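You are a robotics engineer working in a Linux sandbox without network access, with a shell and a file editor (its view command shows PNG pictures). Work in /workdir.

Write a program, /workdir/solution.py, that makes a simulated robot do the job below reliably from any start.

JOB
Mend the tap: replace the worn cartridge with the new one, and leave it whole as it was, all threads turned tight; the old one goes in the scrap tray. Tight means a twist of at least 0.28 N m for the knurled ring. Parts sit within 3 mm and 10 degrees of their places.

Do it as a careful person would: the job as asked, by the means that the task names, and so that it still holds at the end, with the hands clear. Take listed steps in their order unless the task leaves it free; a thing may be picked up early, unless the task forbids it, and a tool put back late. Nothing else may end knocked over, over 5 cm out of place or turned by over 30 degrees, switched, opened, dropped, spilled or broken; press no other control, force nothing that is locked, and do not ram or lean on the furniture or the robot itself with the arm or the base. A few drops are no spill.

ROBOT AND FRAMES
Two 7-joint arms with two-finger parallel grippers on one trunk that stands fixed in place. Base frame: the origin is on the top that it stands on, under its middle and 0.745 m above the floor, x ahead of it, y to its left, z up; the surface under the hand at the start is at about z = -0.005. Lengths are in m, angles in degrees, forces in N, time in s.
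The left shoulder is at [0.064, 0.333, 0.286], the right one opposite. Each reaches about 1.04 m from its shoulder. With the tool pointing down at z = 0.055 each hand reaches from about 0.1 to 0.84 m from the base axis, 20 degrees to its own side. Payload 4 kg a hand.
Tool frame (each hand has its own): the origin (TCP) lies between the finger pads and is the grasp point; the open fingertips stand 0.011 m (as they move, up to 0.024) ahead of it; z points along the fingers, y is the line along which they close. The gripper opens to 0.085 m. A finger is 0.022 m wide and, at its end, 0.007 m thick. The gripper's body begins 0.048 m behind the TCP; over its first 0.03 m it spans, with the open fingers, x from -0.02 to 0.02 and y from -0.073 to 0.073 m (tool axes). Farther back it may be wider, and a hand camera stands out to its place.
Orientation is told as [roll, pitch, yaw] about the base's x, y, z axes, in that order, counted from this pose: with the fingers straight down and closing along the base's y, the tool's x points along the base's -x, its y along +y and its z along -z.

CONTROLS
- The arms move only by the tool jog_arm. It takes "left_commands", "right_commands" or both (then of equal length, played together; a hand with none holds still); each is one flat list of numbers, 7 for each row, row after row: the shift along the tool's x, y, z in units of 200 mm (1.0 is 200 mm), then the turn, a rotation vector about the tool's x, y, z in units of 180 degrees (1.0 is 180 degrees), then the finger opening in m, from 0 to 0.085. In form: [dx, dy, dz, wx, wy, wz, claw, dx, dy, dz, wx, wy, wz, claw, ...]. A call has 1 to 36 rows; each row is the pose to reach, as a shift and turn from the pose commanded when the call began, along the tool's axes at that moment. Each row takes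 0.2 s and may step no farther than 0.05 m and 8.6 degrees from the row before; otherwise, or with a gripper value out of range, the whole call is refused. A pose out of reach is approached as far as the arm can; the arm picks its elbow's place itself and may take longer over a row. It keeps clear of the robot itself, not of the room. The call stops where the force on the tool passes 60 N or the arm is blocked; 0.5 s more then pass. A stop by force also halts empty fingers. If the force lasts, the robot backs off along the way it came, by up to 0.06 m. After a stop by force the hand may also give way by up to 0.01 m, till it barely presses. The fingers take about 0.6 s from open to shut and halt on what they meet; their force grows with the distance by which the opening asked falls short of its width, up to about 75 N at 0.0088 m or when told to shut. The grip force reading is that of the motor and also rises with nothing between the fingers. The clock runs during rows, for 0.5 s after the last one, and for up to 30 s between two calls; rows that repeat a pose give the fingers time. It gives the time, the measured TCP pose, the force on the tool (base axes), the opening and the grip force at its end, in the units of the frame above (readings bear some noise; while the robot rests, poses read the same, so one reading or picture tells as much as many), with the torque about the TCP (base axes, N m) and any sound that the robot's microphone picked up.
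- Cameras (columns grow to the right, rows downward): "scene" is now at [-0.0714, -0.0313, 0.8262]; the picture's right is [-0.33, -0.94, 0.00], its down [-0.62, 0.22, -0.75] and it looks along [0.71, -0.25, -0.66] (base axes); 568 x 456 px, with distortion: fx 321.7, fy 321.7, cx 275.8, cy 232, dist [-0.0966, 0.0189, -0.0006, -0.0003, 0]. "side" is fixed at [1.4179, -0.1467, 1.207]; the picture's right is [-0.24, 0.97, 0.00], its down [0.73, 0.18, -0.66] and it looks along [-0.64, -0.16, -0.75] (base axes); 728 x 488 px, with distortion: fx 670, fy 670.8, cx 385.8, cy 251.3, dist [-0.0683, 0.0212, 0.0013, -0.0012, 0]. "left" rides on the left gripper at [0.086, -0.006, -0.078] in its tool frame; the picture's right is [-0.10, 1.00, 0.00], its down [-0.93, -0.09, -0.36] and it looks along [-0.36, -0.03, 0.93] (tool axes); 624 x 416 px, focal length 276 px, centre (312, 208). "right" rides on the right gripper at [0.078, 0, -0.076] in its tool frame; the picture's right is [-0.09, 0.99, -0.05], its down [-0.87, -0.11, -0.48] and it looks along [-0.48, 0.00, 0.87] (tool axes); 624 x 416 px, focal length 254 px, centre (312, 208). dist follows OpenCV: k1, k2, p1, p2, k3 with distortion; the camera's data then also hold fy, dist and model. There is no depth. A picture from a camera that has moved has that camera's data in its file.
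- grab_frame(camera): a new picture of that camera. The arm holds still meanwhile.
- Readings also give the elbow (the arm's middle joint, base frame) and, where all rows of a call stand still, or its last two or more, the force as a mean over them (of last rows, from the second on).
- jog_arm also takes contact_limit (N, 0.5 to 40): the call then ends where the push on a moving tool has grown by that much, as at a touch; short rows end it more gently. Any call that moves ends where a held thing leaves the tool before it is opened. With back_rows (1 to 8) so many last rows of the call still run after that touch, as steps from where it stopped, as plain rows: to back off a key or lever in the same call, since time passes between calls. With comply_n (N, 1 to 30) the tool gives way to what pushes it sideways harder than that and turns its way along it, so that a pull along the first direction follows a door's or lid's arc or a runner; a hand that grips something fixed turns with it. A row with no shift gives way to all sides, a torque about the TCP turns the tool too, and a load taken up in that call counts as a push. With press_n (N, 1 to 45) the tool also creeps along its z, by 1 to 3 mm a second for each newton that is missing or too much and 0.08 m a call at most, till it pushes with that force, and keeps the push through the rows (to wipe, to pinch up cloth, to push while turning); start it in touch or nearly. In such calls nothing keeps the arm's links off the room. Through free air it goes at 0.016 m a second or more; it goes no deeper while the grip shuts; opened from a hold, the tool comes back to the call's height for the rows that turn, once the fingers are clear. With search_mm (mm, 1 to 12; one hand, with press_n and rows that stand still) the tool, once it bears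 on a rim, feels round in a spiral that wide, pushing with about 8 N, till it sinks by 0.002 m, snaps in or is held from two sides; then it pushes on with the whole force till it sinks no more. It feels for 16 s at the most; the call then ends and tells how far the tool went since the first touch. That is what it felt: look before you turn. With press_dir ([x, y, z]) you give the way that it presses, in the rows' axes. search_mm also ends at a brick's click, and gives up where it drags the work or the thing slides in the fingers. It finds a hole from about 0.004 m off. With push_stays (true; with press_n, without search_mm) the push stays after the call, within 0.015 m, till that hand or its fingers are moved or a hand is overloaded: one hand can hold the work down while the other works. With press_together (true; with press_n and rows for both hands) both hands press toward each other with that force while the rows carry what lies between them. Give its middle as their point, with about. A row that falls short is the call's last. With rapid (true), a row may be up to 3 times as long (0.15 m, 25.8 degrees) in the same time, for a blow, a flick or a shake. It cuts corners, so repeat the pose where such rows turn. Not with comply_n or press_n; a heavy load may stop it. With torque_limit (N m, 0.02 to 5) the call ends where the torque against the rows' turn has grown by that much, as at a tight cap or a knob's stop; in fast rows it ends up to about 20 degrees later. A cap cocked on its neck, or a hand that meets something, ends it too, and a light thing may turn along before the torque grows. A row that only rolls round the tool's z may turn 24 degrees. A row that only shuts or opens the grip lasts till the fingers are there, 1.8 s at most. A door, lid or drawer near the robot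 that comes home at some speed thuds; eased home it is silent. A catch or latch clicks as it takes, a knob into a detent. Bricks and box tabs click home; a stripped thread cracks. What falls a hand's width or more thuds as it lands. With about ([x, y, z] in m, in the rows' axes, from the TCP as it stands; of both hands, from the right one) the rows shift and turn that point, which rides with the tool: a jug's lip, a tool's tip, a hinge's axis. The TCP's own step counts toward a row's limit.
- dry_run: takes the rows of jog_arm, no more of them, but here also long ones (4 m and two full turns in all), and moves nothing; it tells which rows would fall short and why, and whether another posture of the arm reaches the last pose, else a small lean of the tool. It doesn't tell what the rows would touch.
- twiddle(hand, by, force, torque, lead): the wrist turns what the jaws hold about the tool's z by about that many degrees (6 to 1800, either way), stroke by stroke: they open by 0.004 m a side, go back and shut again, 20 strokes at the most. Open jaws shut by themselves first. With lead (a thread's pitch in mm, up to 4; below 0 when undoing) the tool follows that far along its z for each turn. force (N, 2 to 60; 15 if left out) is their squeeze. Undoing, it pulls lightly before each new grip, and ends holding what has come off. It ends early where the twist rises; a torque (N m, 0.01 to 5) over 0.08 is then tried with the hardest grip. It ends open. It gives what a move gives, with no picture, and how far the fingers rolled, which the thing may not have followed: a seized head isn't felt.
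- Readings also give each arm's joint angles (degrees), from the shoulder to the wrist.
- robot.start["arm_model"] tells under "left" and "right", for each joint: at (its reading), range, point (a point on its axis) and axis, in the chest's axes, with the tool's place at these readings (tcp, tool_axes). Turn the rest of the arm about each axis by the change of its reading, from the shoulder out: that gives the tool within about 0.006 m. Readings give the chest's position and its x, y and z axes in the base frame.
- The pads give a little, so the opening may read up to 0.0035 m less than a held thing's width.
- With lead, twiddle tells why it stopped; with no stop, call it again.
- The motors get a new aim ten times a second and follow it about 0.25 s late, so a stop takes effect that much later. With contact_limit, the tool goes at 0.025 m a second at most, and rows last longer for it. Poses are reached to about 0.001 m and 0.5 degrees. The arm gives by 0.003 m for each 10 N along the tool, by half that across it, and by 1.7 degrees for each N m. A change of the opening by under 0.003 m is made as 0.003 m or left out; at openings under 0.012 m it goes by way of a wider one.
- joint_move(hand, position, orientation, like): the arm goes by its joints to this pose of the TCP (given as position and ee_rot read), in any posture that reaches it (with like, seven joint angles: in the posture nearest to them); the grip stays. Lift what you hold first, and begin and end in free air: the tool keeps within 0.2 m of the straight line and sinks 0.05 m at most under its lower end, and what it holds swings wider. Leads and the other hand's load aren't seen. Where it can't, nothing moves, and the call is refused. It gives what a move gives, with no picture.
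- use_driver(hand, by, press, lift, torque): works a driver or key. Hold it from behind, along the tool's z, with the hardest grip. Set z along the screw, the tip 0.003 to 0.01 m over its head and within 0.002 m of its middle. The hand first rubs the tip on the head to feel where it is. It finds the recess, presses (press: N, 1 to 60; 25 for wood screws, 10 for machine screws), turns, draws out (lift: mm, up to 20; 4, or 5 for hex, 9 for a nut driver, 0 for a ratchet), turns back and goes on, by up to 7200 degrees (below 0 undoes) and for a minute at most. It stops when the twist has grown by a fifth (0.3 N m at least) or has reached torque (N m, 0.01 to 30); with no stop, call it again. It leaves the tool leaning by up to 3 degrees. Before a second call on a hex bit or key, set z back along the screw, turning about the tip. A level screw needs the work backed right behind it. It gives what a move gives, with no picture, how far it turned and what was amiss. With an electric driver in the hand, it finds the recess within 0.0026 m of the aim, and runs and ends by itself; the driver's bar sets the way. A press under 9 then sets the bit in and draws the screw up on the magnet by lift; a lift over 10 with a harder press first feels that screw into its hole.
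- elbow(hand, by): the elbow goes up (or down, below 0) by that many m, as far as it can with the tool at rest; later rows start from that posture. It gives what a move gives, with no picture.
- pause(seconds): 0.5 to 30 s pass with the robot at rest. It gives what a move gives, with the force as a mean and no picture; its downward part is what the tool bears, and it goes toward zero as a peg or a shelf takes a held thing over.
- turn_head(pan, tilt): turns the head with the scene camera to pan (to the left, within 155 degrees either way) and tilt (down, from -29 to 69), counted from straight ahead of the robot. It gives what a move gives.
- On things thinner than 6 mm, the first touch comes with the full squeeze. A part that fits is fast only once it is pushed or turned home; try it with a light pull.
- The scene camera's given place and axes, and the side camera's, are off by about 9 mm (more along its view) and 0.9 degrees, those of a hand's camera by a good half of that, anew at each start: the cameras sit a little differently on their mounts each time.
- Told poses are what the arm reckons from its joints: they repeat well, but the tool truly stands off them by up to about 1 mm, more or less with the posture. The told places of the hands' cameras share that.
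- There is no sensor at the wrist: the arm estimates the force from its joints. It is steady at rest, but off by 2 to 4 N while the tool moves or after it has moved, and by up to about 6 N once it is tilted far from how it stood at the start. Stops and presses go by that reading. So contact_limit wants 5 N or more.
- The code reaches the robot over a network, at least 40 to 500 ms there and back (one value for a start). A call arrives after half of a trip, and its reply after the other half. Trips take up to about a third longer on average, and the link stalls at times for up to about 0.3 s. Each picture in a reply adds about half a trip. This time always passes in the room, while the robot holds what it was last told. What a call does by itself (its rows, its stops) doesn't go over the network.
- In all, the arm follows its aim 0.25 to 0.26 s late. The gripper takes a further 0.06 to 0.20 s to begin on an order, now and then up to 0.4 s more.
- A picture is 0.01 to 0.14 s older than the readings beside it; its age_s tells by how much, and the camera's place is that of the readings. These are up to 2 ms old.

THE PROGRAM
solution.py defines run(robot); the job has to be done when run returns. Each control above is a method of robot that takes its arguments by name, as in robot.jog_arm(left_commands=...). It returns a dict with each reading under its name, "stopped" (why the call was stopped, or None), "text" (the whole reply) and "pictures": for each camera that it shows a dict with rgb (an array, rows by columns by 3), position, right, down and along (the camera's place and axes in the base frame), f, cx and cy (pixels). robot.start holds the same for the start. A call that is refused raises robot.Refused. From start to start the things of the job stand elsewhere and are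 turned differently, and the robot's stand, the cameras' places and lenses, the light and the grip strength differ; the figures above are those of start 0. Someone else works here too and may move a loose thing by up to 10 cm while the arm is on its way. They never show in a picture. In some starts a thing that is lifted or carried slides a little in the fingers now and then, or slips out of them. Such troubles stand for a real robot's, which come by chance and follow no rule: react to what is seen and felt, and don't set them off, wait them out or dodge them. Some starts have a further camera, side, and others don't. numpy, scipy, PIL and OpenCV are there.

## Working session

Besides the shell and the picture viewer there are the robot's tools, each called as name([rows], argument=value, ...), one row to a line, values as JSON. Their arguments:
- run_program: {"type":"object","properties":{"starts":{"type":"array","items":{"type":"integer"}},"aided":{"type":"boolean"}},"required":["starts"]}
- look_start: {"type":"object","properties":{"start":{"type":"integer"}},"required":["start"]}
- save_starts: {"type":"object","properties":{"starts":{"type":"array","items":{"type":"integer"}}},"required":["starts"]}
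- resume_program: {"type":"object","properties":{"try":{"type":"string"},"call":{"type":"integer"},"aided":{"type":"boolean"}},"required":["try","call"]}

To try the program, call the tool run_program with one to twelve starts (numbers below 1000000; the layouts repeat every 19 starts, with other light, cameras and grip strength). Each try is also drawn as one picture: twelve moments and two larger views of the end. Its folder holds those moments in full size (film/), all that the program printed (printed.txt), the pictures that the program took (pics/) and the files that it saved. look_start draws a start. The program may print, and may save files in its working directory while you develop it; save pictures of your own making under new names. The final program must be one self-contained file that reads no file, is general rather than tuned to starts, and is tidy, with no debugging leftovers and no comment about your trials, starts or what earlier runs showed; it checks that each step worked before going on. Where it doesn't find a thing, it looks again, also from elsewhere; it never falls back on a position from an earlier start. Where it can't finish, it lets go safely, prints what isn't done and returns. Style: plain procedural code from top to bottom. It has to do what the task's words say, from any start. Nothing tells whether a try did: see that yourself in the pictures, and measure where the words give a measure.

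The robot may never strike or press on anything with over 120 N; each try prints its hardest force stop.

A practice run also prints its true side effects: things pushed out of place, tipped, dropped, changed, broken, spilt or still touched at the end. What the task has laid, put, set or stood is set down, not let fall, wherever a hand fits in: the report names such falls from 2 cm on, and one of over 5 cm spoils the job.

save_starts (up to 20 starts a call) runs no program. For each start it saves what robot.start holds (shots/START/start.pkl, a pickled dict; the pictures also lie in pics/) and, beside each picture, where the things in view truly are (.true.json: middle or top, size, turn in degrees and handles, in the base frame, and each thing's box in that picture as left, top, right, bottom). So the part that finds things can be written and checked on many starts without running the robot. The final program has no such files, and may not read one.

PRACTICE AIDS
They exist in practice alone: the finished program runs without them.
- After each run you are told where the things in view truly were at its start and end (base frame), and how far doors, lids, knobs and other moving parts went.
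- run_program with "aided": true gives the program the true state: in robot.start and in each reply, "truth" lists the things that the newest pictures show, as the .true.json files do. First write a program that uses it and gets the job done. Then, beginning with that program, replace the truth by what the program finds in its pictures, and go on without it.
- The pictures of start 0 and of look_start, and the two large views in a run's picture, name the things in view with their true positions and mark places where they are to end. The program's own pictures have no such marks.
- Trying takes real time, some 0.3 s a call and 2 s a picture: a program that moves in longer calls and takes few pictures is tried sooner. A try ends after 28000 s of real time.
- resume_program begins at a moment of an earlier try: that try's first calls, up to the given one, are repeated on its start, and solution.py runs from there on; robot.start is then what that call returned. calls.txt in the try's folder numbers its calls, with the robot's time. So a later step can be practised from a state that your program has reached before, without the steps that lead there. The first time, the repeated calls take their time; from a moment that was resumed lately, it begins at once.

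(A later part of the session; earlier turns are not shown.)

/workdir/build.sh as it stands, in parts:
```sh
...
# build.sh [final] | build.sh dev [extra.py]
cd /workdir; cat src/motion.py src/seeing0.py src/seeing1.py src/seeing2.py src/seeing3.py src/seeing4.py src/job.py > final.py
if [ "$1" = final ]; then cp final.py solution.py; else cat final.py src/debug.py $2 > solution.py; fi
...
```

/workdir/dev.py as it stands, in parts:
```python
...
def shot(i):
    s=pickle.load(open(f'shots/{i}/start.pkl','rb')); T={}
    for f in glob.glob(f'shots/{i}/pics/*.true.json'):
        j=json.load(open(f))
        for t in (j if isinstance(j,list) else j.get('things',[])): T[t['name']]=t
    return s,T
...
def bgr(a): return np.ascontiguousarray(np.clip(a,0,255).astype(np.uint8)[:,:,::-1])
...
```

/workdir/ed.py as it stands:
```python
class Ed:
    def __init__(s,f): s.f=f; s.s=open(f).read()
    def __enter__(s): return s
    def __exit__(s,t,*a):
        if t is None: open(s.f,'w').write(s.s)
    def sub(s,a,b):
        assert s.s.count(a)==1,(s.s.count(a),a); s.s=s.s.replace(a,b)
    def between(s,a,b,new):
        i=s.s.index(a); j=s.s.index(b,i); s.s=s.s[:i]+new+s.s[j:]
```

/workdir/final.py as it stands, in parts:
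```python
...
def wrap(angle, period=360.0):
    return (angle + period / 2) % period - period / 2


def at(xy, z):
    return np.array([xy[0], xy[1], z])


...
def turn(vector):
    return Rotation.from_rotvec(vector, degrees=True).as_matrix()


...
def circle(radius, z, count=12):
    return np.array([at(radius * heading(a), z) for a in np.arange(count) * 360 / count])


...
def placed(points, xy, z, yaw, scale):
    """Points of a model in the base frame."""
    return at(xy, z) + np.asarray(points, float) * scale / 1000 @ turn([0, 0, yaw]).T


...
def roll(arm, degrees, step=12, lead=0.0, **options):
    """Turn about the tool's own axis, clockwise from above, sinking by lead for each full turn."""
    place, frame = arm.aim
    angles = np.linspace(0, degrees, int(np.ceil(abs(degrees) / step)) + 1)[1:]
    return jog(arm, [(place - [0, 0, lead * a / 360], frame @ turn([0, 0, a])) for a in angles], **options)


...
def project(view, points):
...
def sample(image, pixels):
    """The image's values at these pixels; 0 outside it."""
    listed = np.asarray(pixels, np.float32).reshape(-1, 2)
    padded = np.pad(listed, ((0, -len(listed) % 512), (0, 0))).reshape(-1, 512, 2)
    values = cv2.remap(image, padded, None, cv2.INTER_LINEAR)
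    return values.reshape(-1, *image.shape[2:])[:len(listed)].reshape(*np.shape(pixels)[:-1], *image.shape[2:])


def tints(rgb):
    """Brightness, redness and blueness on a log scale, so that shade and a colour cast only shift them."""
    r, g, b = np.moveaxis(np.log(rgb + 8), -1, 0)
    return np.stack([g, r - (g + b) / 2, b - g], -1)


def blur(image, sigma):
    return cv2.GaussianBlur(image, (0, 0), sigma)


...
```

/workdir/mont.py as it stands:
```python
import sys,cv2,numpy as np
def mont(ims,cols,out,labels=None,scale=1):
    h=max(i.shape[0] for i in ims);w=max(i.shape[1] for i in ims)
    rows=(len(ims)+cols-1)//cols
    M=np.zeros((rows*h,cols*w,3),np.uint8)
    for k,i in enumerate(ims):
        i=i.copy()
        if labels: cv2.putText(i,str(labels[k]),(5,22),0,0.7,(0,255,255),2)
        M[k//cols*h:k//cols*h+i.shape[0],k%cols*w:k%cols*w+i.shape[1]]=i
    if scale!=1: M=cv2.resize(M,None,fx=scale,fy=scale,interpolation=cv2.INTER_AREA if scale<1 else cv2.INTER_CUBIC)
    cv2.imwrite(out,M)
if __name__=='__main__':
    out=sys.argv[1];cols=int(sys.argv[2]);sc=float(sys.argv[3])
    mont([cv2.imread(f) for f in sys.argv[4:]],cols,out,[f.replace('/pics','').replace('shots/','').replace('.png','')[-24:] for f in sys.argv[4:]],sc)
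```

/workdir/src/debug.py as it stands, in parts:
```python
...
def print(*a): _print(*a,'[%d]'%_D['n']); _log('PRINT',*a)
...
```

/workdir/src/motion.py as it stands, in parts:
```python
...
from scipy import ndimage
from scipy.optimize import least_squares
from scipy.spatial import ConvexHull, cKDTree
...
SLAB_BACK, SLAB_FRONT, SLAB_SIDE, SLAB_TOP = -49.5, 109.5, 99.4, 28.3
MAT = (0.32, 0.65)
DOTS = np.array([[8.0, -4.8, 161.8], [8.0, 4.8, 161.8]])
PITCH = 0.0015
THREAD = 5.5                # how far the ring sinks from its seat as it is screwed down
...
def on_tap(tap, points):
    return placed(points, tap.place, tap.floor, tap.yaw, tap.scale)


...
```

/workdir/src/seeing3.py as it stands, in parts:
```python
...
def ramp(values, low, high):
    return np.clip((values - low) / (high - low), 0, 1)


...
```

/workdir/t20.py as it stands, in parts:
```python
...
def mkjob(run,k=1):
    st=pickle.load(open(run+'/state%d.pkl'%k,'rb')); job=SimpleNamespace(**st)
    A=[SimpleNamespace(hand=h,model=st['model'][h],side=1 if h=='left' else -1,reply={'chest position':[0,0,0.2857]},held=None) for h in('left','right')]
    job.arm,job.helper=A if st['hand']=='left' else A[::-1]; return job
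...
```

```bash
cd /workdir && ls shots | tr '\n' ' '; cat > t33.py <<'E'
from dev import *
seen=set()
for run in sorted(glob.glob('runs/0[23]*')):
    n=int(run.split('start')[1])%19
    if n in seen or not os.path.exists(run+'/state1.pkl'): continue
    st=pickle.load(open(run+'/state1.pkl','rb')); tap=st['tap']
    s,T=shot(n); L=T.get('tap leaflet')
    if not L: continue
    if not seen: print(L)
    seen.add(n)
    l=(np.array(L['centre'])-at(tap.place,tap.floor))@turn([0,0,tap.yaw])*1000
    print(n,st['hand'],'tap',tap.place,round(tap.yaw),'leaf',np.array(L['centre']),'uv',l.round(),'dyaw',round(wrap(L['yaw']-90-tap.yaw)),L['size'],L.get('foot_top_z'))
E
python3 t33.py
```

```text
0 1 10 11 12 13 14 15 16 17 18 2 3 4 5 6 7 8 9 {'name': 'tap leaflet', 'centre': [0.231, -0.022, 0.117], 'size': [0.393, 0.18, 0.248], 'yaw': 79.0, 'tilt': 0, 'foot_top_z': [-0.007, 0.241], 'box': [4, 0, 347, 79]}
10 right tap [ 0.5  -0.09] -20 leaf [ 0.23 -0.02  0.12] uv [-275.  -21.  117.] dyaw 9 [0.393, 0.18, 0.248] [-0.007, 0.241]
7 left tap [0.4  0.24] 33 leaf [0.26 0.02 0.13] uv [-240. -109.  122.] dyaw 7 [0.407, 0.187, 0.257] [0.0, 0.257]
1 right tap [ 0.6  -0.33] -46 leaf [ 0.37 -0.1   0.13] uv [-330.   -6.  132.] dyaw -5 [0.441, 0.202, 0.278] [-0.009, 0.27]
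2 left tap [ 0.42 -0.02] 10 leaf [0.15 0.06 0.12] uv [-250.  127.  117.] dyaw -9 [0.388, 0.178, 0.245] [-0.001, 0.244]
3 right tap [ 0.4 -0.3] -49 leaf [ 0.3  -0.08  0.13] uv [-233.   68.  125.] dyaw -7 [0.414, 0.19, 0.262] [-0.003, 0.258]
4 right tap [ 0.56 -0.31] -45 leaf [ 0.35 -0.04  0.14] uv [-336.   31.  136.] dyaw 16 [0.449, 0.206, 0.284] [-0.004, 0.279]
5 right tap [ 0.51 -0.11] -12 leaf [0.23 0.05 0.13] uv [-302.   97.  131.] dyaw -10 [0.434, 0.199, 0.274] [-0.01, 0.265]
6 right tap [ 0.41 -0.36] -45 leaf [ 0.26 -0.07  0.12] uv [-315.   97.  122.] dyaw 17 [0.407, 0.186, 0.257] [-0.003, 0.254]
8 right tap [ 0.45 -0.08] -10 leaf [0.19 0.04 0.13] uv [-269.   72.  124.] dyaw 3 [0.415, 0.19, 0.262] [0.0, 0.262]
9 right tap [ 0.42 -0.25] -49 leaf [ 0.2  -0.07  0.12] uv [-277.  -48.  126.] dyaw 21 [0.417, 0.191, 0.264] [-0.008, 0.256]
11 right tap [ 0.35 -0.41] -44 leaf [ 0.28 -0.11  0.13] uv [-260.  170.  129.] dyaw -4 [0.429, 0.197, 0.271] [-0.007, 0.264]
12 left tap [0.54 0.03] 4 leaf [0.25 0.03 0.14] uv [-295.   14.  130.] dyaw 3 [0.432, 0.198, 0.273] [0.0, 0.273]
0 right tap [ 0.61 -0.4 ] -43 leaf [ 0.44 -0.15  0.13] uv [-292.   59.  129.] dyaw 9 [0.43, 0.197, 0.272] [-0.005, 0.267]
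13 right tap [ 0.45 -0.25] -33 leaf [ 0.25 -0.03  0.12] uv [-290.   80.  119.] dyaw 9 [0.393, 0.18, 0.249] [-0.001, 0.248]
14 right tap [ 0.5  -0.11] -20 leaf [ 0.22 -0.01  0.13] uv [-286.   -8.  127.] dyaw 4 [0.423, 0.194, 0.267] [-0.005, 0.263]
15 right tap [ 0.46 -0.25] -27 leaf [0.29 0.03 0.12] uv [-281.  172.  120.] dyaw -12 [0.398, 0.183, 0.252] [-0.002, 0.25]
16 left tap [0.44 0.25] 27 leaf [0.21 0.06 0.13] uv [-289.  -73.  130.] dyaw -2 [0.433, 0.199, 0.274] [-0.006, 0.268]
17 right tap [ 0.55 -0.09] -22 leaf [ 0.26 -0.06  0.12] uv [-284.  -82.  122.] dyaw -1 [0.405, 0.186, 0.256] [-0.004, 0.252]
18 left tap [0.41 0.29] 58 leaf [0.31 0.07 0.14] uv [-247.  -35.  136.] dyaw -9 [0.447, 0.205, 0.283] [-0.003, 0.28]
```

```bash
cd /workdir && python3 - <<'E'
import cv2,numpy as np
d='runs/037_start119/pics/'
ims=[cv2.resize(cv2.imread(d+f),(624,416)) for f in ['000_side.png','000_scene.png','000_right.png','011_right.png','097_right.png','100_right.png']]
cv2.imwrite('tmp/m.png',np.vstack([np.hstack(ims[:2]),np.hstack(ims[2:4]),np.hstack(ims[4:])]))
E
```

```text
(no output)
```

View /workdir/tmp/m.png

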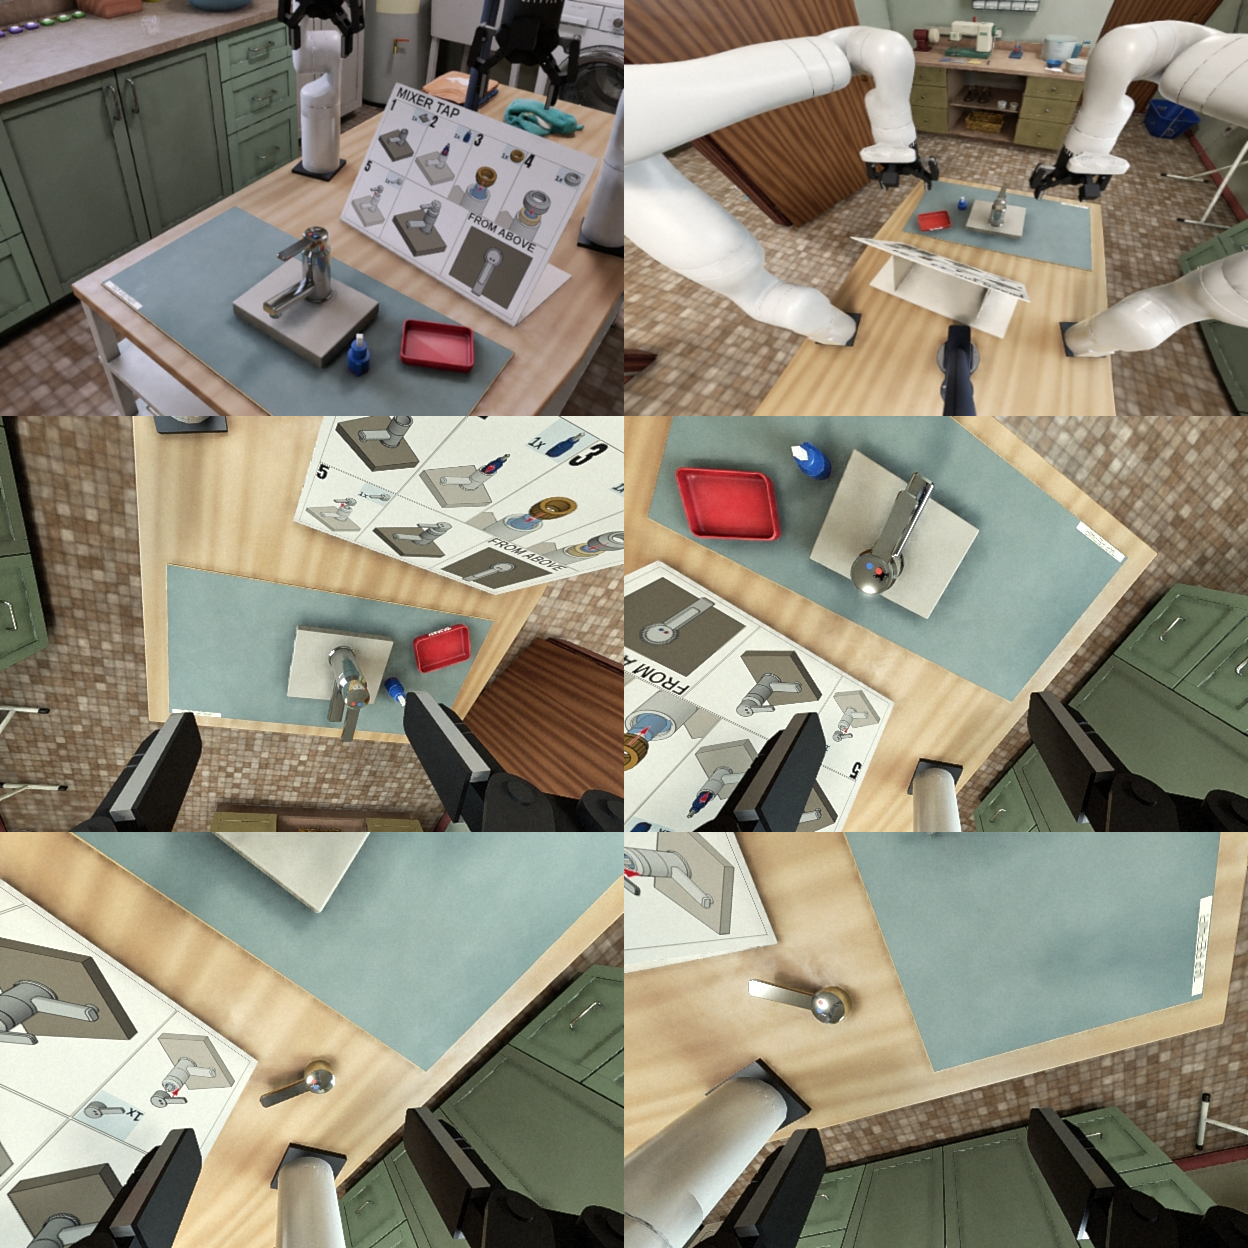

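```bash
cd /workdir && cat > t34.py <<'E'
from t20 import *
seen={}
for run in sorted(glob.glob('runs/0[23]*'))[::-1]:
    n=int(run.split('start')[1])%19
    if n not in seen and os.path.exists(run+'/state1.pkl') and os.path.exists(run+'/state0.pkl'): seen[n]=run
def leaf(n):
    L=shot(n)[1]['tap leaflet']; return np.array(L['centre'][:2]),L['foot_top_z'][0],L['yaw']-90,L['size'][0]/0.42
if __name__=='__main__':
    ims=[]
    for n in range(19):
        job=mkjob(seen[n]); v=job.first_views[0]; im=bgr(v.rgb); L=leaf(n)
        c=placed([(96,-210,0),(96,210,0),(-90,210,266),(-90,-210,266)],*L)
        for a,b in zip(c,np.roll(c,1,0)):
            for p in project(v,np.linspace(a,b,25)): cv2.circle(im,tuple(np.int32(p)),2,(0,0,255),-1)
        ims.append(cv2.resize(im,(390,260),interpolation=cv2.INTER_AREA))
    ims.append(ims[0]*0)
    cv2.imwrite('tmp/m.png',np.vstack([np.hstack(ims[i:i+4]) for i in range(0,20,4)]))
E
python3 t34.py
```

```text
(no output)
```

View /workdir/tmp/m.png

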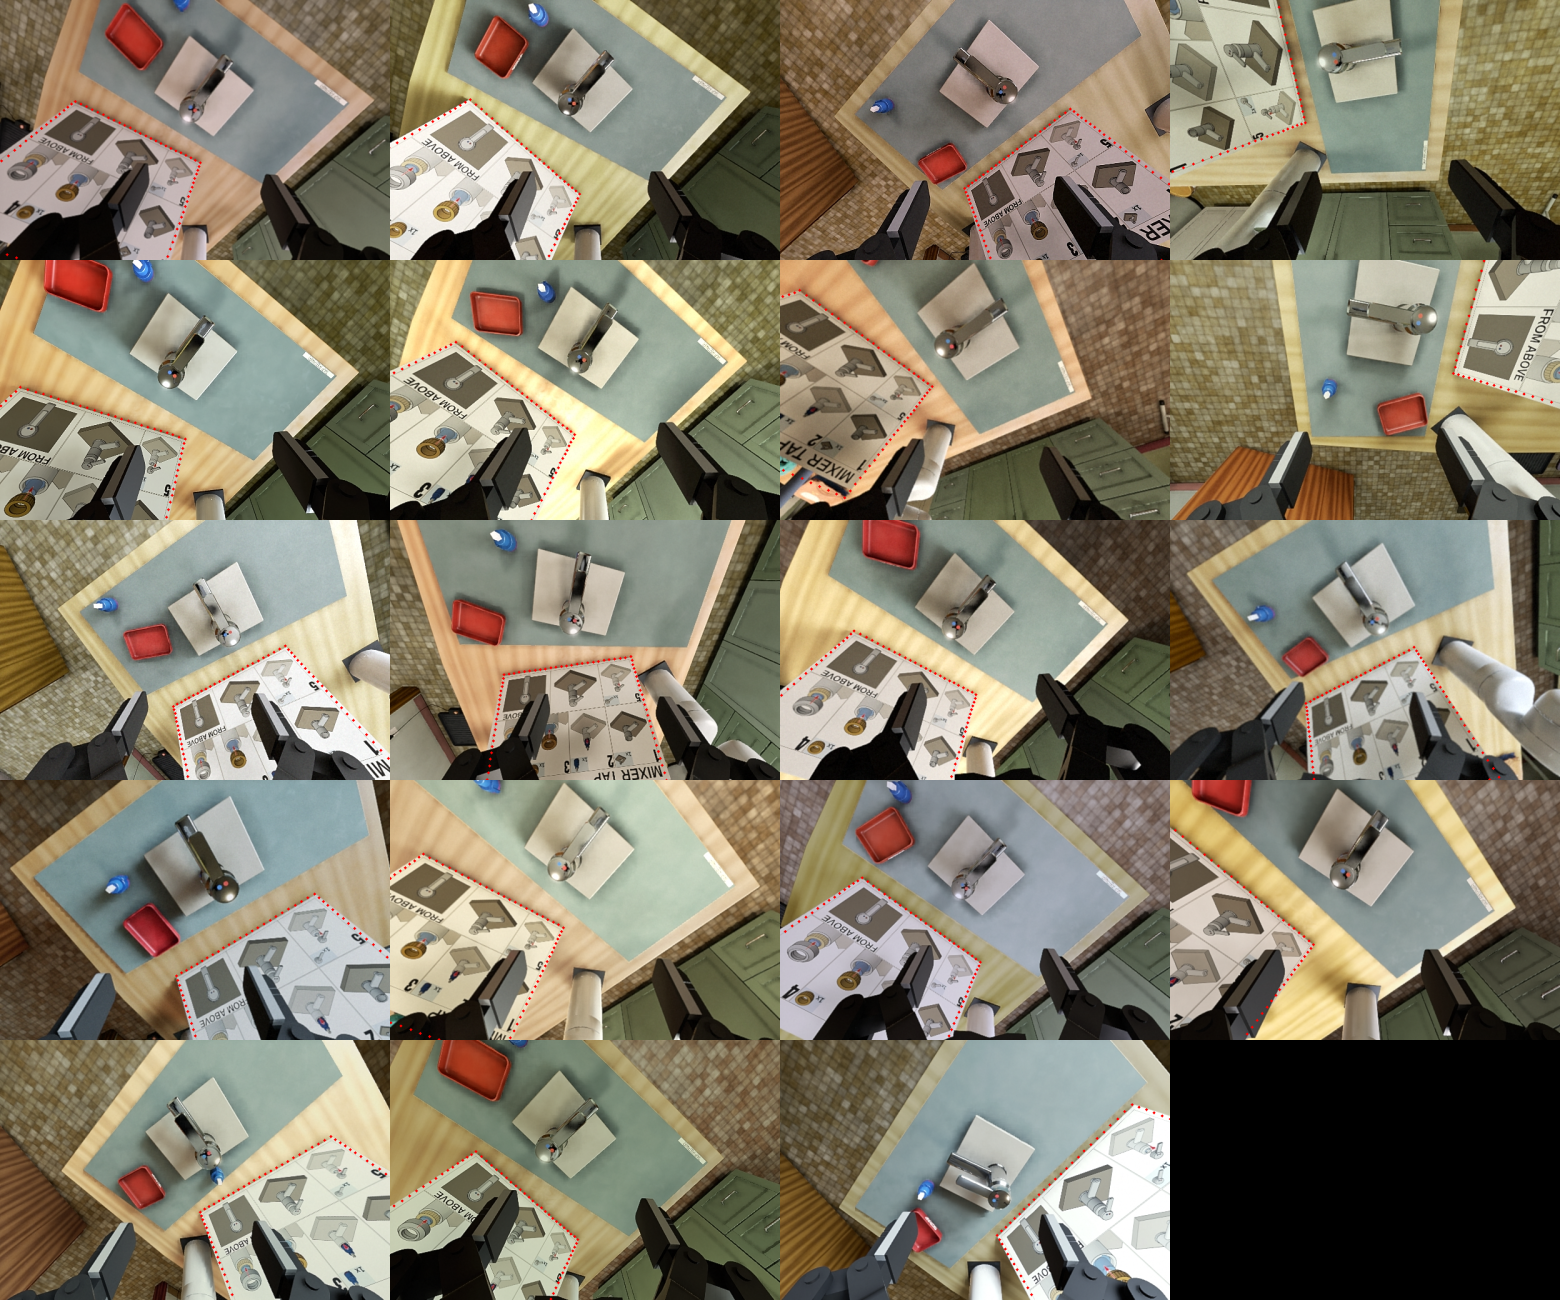

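```bash
cd /workdir && python3 -c "import scipy; print(scipy.__version__)" && python3 - <<'E'
from ed import Ed
with Ed('src/motion.py') as e:
    e.sub('from scipy.optimize import least_squares','from scipy.optimize import differential_evolution, least_squares')
    e.sub('MAT = (0.32, 0.65)\n','MAT = (0.32, 0.65)\nLEAFLET = np.array([(96, -210, 0), (96, 210, 0), (-90, 210, 266), (-90, -210, 266)], float)\n')
open('src/seeing3.py','a').write('''

def find_leaflet(views, tap):
    """Points all over the tall white leaflet that leans back behind the mat."""
    middle = LEAFLET.mean(0)
    rim = np.vstack(np.linspace(LEAFLET, np.roll(LEAFLET, 1, 0), 20)) - middle
    probes = middle + np.multiply.outer([(0.985, 0.94, 0.85), (1.015, 1.06, 1.15)], rim)
    whites = [np.dstack([np.log(view.rgb.min(-1) + 8), view.clear]) for view in views]

    def posed(points, u, v, yaw, scale):
        return placed(points, on_tap(tap, [u, v, 0]), tap.floor, tap.yaw + yaw, scale)

    def misfit(x):
        inner, outer = np.hstack([sample(white, project(view, posed(probes, *x))) for white, view in zip(whites, views)])
        return np.mean(np.clip(outer[..., 0] - inner[..., 0], -0.3, 0.3) * (inner[..., 1] * outer[..., 1] > 0.99))

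    found = differential_evolution(misfit, [(-450, -200), (-300, 300), (-45, 45), (0.85, 1.15)], popsize=30, seed=0)
    return posed(np.vstack(np.linspace(*np.linspace(LEAFLET[:2], LEAFLET[:1:-1], 24, axis=1), 30)), *found.x)
''')
E
cat > t35.py <<'E'
from t34 import *
def one(run):
    try: job=mkjob(run); V=job.first_views
    except Exception: return None
    L=leaf(int(run.split('start')[1])%19); t0=time.process_time(); P=find_leaflet(V,job.tap); dt=time.process_time()-t0
    T=placed(np.vstack(np.linspace(*np.linspace(LEAFLET[:2], LEAFLET[:1:-1], 24, axis=1), 30)),*L)
    return round(1000*np.linalg.norm(P-T,axis=1).max()),run[5:],round(dt,1)
if __name__=='__main__':
    R=[r for r in sorted(glob.glob('runs/0[23]*')) if os.path.exists(r+'/state1.pkl')]
    O=sorted(o for o in Pool(2).map(one,R,1) if o); print(len(O),[o[0] for o in O]); print(O[-8:]); print(max(o[2] for o in O))
E
timeout 560 python3 t35.py
```

```text
1.16.1
43 [7, 7, 8, 8, 8, 9, 9, 9, 9, 9, 9, 12, 18, 19, 19, 21, 21, 57, 67, 75, 78, 85, 89, 90, 92, 92, 92, 93, 94, 94, 94, 98, 98, 122, 135, 146, 201, 224, 267, 270, 308, 395, 401]
[(146, '030_start70', 1.5), (201, '036_start108', 1.6), (224, '036_start100', 2.3), (267, '029_start10', 1.4), (270, '031_start10', 1.4), (308, '031_start23', 1.6), (395, '029_start75', 2.8), (401, '030_start75', 2.4)]
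2.8
```

```bash
cd /workdir && cat > t36.py <<'E'
from t34 import *
def fit(views,tap,L,mode):
    middle = LEAFLET.mean(0)
    rim = np.vstack(np.linspace(LEAFLET, np.roll(LEAFLET, 1, 0), 20)) - middle
    probes = middle + np.multiply.outer([(0.985, 0.96, 0.9), (1.015, 1.04, 1.1)], rim)
    maps=[]
    for view in views:
        smooth=blur(view.rgb,1.0); t=tints(smooth)
        maps.append(np.float32(np.dstack([np.log(smooth.min(-1)+8),t[...,2]-t[...,1],1-view.cues['mat'],view.clear])))
    def posed(points, u, v, yaw, scale):
        return placed(points, on_tap(tap, [u, v, 0]), tap.floor, tap.yaw + yaw, scale)
    def sc(P):
        inner, outer = np.hstack([sample(m, project(view, P)) for m, view in zip(maps, views)])
        d=inner-outer; ok=(inner[..., 3] * outer[..., 3] > 0.99)
        if mode==0: s=np.clip(d[...,0],-0.3,0.3)
        if mode==1: s=np.clip(np.minimum(d[...,0],d[...,1]),-0.2,0.2)
        if mode==2: s=ramp(np.minimum(d[...,0],d[...,1]),0,0.2)*inner[...,2]-0.3
        if mode==3: s=ramp(np.minimum(d[...,0],d[...,1]),0,0.2)*inner[...,2]
        return -np.mean(s*ok)
    found = differential_evolution(lambda x:sc(posed(probes,*x)), [(-450, -200), (-300, 300), (-45, 45), (0.85, 1.15)], popsize=30, seed=0,strategy='rand1bin',maxiter=150,polish=False)
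    return round(1000*np.linalg.norm(posed(LEAFLET,*found.x)-placed(LEAFLET,*L),axis=1).max()),round(sc(placed(probes,*L))/found.fun,2)
def one(run):
    try: job=mkjob(run); V=job.first_views
    except Exception: return None
    L=leaf(int(run.split('start')[1])%19)
    return [fit(V,job.tap,L,m) for m in (1,2,3)],run[5:]
if __name__=='__main__':
    R=[r for r in sorted(glob.glob('runs/0[23]*')) if os.path.exists(r+'/state1.pkl')]
    O=[o for o in Pool(2).map(one,R,1) if o]
    for k in range(3): print(sorted(o[0][k][0] for o in O),[(o[0][k][0],float(o[0][k][1]),o[1]) for o in O if o[0][k][0]>40])
E
time timeout 570 python3 t36.py
```

```text
[8, 8, 8, 8, 8, 9, 9, 9, 9, 9, 9, 9, 9, 9, 9, 9, 10, 10, 10, 10, 10, 10, 10, 10, 10, 10, 11, 11, 11, 11, 11, 12, 12, 12, 13, 14, 63, 88, 90, 95, 96, 97, 113] [(63, 0.89, '030_start83'), (90, 0.82, '030_start87'), (95, 0.7, '031_start23'), (88, 0.84, '031_start87'), (113, 0.81, '031_start94'), (96, 0.54, '036_start100'), (97, 0.81, '036_start99')]
[8, 10, 11, 13, 13, 14, 14, 15, 16, 39, 42, 51, 51, 52, 59, 68, 83, 85, 94, 96, 113, 170, 186, 200, 202, 230, 251, 266, 285, 289, 325, 333, 336, 340, 346, 353, 356, 386, 401, 427, 430, 434, 500] [(200, 2.95, '029_start10'), (186, 51.39, '029_start21'), (266, -4.03, '029_start59'), (340, 4.58, '029_start71'), (51, 0.65, '029_start72'), (336, -4.33, '029_start73'), (325, 2.68, '029_start74'), (230, 4.32, '029_start75'), (356, 25.59, '030_start21'), (202, -3.53, '030_start70'), (333, -4.7, '030_start73'), (285, 2.58, '030_start74'), (251, 4.32, '030_start75'), (68, 0.19, '030_start83'), (51, 0.67, '030_start87'), (353, 3.86, '031_start10'), (113, 0.49, '031_start23'), (59, 0.64, '031_start87'), (170, -4.29, '031_start90'), (42, 0.95, '031_start91'), (430, 7.17, '031_start92'), (401, -inf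, '031_start94'), (83, 0.63, '031_start95'), (500, 3.86, '031_start96'), (94, -0.5, '036_start100'), (346, 7.56, '036_start102'), (434, 1.82, '036_start103'), (52, 0.71, '036_start104'), (386, 5.47, '036_start90'), (427, 6.63, '036_start92'), (85, 0.6, '036_start95'), (289, 11.96, '036_start97'), (96, 0.8, '036_start99')]
[9, 12, 13, 14, 14, 14, 26, 30, 33, 36, 43, 44, 48, 50, 59, 65, 69, 69, 74, 74, 76, 78, 82, 86, 89, 90, 91, 93, 94, 94, 95, 96, 96, 97, 99, 100, 115, 116, 118, 134, 480, 511, 513] [(43, 0.7, '029_start10'), (99, 0.6, '029_start21'), (94, 0.81, '029_start38'), (93, 0.55, '029_start69'), (74, 0.79, '029_start72'), (116, 0.62, '029_start75'), (100, 0.65, '030_start21'), (94, 0.81, '030_start38'), (50, 0.74, '030_start70'), (134, 1.02, '030_start73'), (118, 0.56, '030_start75'), (69, 0.59, '030_start83'), (90, 0.73, '030_start87'), (44, 0.74, '031_start10'), (96, 0.7, '031_start23'), (95, 0.81, '031_start38'), (89, 0.73, '031_start87'), (78, 0.56, '031_start90'), (48, 0.92, '031_start91'), (511, 0.96, '031_start92'), (59, 0.64, '031_start93'), (115, 0.78, '031_start94'), (82, 0.79, '031_start95'), (97, 0.7, '036_start100'), (65, 0.94, '036_start101'), (480, 0.54, '036_start102'), (76, 0.68, '036_start103'), (74, 0.81, '036_start104'), (91, 0.48, '036_start90'), (513, 0.97, '036_start92'), (86, 0.77, '036_start95'), (69, 0.83, '036_start98'), (96, 0.81, '036_start99')]/workdir/t36.py:21: RuntimeWarning: divide by zero encountered in scalar divide
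  return round(1000*np.linalg.norm(posed(LEAFLET,*found.x)-placed(LEAFLET,*L),axis=1).max()),round(sc(placed(probes,*L))/found.fun,2)

real	4m33.955s
user	8m50.565s
sys	0m2.606s
```

```bash
cd /workdir && cat > t36.py <<'E'
from t34 import *
def fit(views,tap,L,mode):
    middle = LEAFLET.mean(0)
    rim = np.vstack(np.linspace(LEAFLET[[3,0,1]], LEAFLET[:3], 25)) - middle
    probes = middle + np.multiply.outer([(0.985, 0.96, 0.9), (1.015, 1.04, 1.1)], rim)
    maps=[]
    for view in views:
        smooth=blur(view.rgb,1.0); t=tints(smooth)
        maps.append(np.float32(np.dstack([np.log(smooth.min(-1)+8),t[...,2]-t[...,1],view.clear])))
    def posed(points, u, v, yaw, scale):
        return placed(points, on_tap(tap, [u, v, 0]), tap.floor, tap.yaw + yaw, scale)
    def sc(P):
        inner, outer = np.hstack([sample(m, project(view, P)) for m, view in zip(maps, views)])
        d=inner-outer; ok=(inner[..., 2] * outer[..., 2] > 0.99)
        s=np.clip(np.minimum(d[...,0],d[...,1]),-0.2,0.2)
        return -np.mean(s*ok) if mode==0 else -(s*ok).sum()/(ok.sum()+(150,50)[mode-1])
    t0=time.process_time()
    found = differential_evolution(lambda x:sc(posed(probes,*x)), [(-450, -200), (-300, 300), (-45, 45), (0.88, 1.12)], popsize=30, seed=0,strategy='rand1bin',maxiter=150,polish=False)
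    return round(1000*np.linalg.norm(posed(LEAFLET,*found.x)-placed(LEAFLET,*L),axis=1).max()),round(sc(placed(probes,*L))/found.fun,2),posed(LEAFLET,*found.x),time.process_time()-t0
def one(run):
    try: job=mkjob(run); V=job.first_views
    except Exception: return None
    L=leaf(int(run.split('start')[1])%19)
    return [fit(V,job.tap,L,m) for m in (0,1,2)],run[5:]
if __name__=='__main__':
    R=[r for r in sorted(glob.glob('runs/0[23]*')) if os.path.exists(r+'/state1.pkl')]
    O=[o for o in Pool(2).map(one,R,1) if o]; pickle.dump(O,open('tmp/leaf.pkl','wb'))
    for k in range(3): print(sorted(o[0][k][0] for o in O),[(o[0][k][0],float(o[0][k][1]),o[1]) for o in O if o[0][k][0]>40][:10])
    print(max(o[0][0][3] for o in O))
E
time timeout 570 python3 t36.py
```

```text
[7, 8, 8, 8, 8, 8, 9, 9, 9, 9, 9, 9, 9, 9, 9, 9, 9, 9, 10, 10, 10, 10, 10, 10, 10, 11, 11, 11, 11, 11, 11, 12, 12, 12, 12, 13, 14, 14, 19, 79, 92, 95, 96] [(95, 0.73, '031_start23'), (96, 0.84, '031_start94'), (79, 0.58, '036_start100'), (92, 0.83, '036_start99')]
[6, 7, 8, 8, 8, 8, 8, 9, 9, 9, 9, 9, 9, 9, 9, 9, 9, 9, 9, 9, 10, 10, 10, 10, 10, 10, 10, 10, 10, 10, 10, 10, 11, 11, 12, 12, 12, 12, 13, 13, 14, 79, 99] [(99, 0.75, '031_start23'), (79, 0.53, '036_start100')]
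[7, 7, 8, 8, 8, 8, 8, 9, 9, 9, 9, 9, 9, 9, 9, 9, 9, 9, 9, 9, 10, 10, 10, 10, 10, 10, 10, 10, 10, 11, 11, 11, 11, 11, 12, 12, 13, 13, 13, 13, 14, 81, 99] [(99, 0.74, '031_start23'), (81, 0.52, '036_start100')]
4.6073583829999905
real	3m40.862s
user	7m3.687s
sys	0m2.475s
```

```bash
cd /workdir && cat > t37.py <<'E'
from t34 import *
O=pickle.load(open('tmp/leaf.pkl','rb')); rows=[]
for o in O:
    if o[1] not in ('031_start23','036_start100'): continue
    job=mkjob('runs/'+o[1]); ims=[]
    for v in job.first_views:
        im=bgr(v.rgb*(0.5+0.5*v.clear[...,None])); c=o[0][2][2]
        for a,b in zip(c,np.roll(c,1,0)):
            for p in project(v,np.linspace(a,b,25)): cv2.circle(im,tuple(np.int32(p)),3,(0,0,255),-1)
        ims.append(cv2.resize(im,(420,280),interpolation=cv2.INTER_AREA))
    rows.append(np.hstack(ims))
cv2.imwrite('tmp/m.png',np.vstack(rows))
E
python3 t37.py
```

```text
(no output)
```

View /workdir/tmp/m.png

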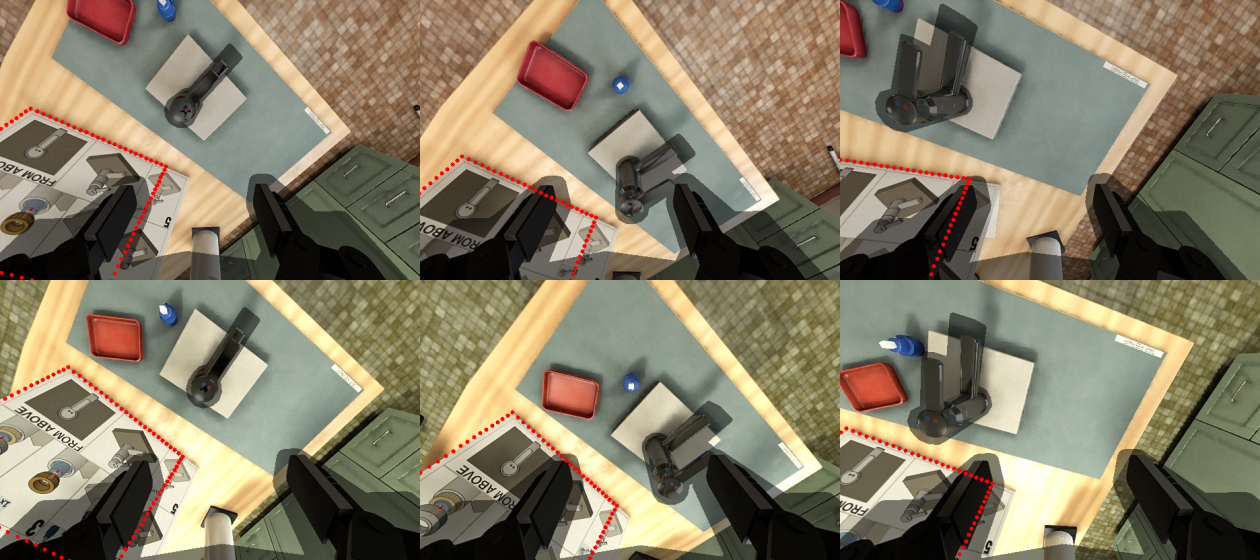

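```bash
cd /workdir && python3 - <<'E'
from ed import Ed
with Ed('t36.py') as e:
    e.sub("s=np.clip(np.minimum(d[...,0],d[...,1]),-0.2,0.2)","s=np.clip(np.minimum(d[...,0]+(9,0.4,0.4)[mode],d[...,1]),(-0.2,-0.2,0)[mode],0.2)")
    e.sub("return -np.mean(s*ok) if mode==0 else -(s*ok).sum()/(ok.sum()+(150,50)[mode-1])","return -(s*ok).sum()/(ok.sum()+150)")
E
time timeout 570 python3 t36.py
```

```text
[8, 8, 8, 8, 8, 8, 8, 9, 9, 9, 9, 9, 9, 9, 9, 9, 9, 9, 9, 10, 10, 10, 10, 10, 10, 10, 10, 10, 10, 10, 10, 10, 11, 11, 11, 11, 11, 12, 12, 12, 13, 13, 76] [(76, 0.94, '036_start100')]
[8, 8, 8, 8, 8, 8, 9, 9, 9, 9, 9, 9, 9, 9, 9, 9, 9, 9, 9, 9, 9, 9, 9, 10, 10, 10, 10, 10, 10, 10, 10, 10, 10, 10, 10, 10, 11, 11, 11, 11, 13, 13, 77] [(77, 0.87, '036_start100')]
[8, 8, 8, 8, 8, 8, 8, 8, 8, 9, 9, 9, 9, 9, 9, 9, 9, 9, 9, 9, 9, 9, 9, 9, 9, 9, 10, 10, 10, 10, 10, 10, 10, 10, 10, 10, 11, 11, 11, 11, 12, 12, 79] [(79, 0.91, '036_start100')]
4.353246367000011
real	2m38.266s
user	5m6.980s
sys	0m2.711s
```

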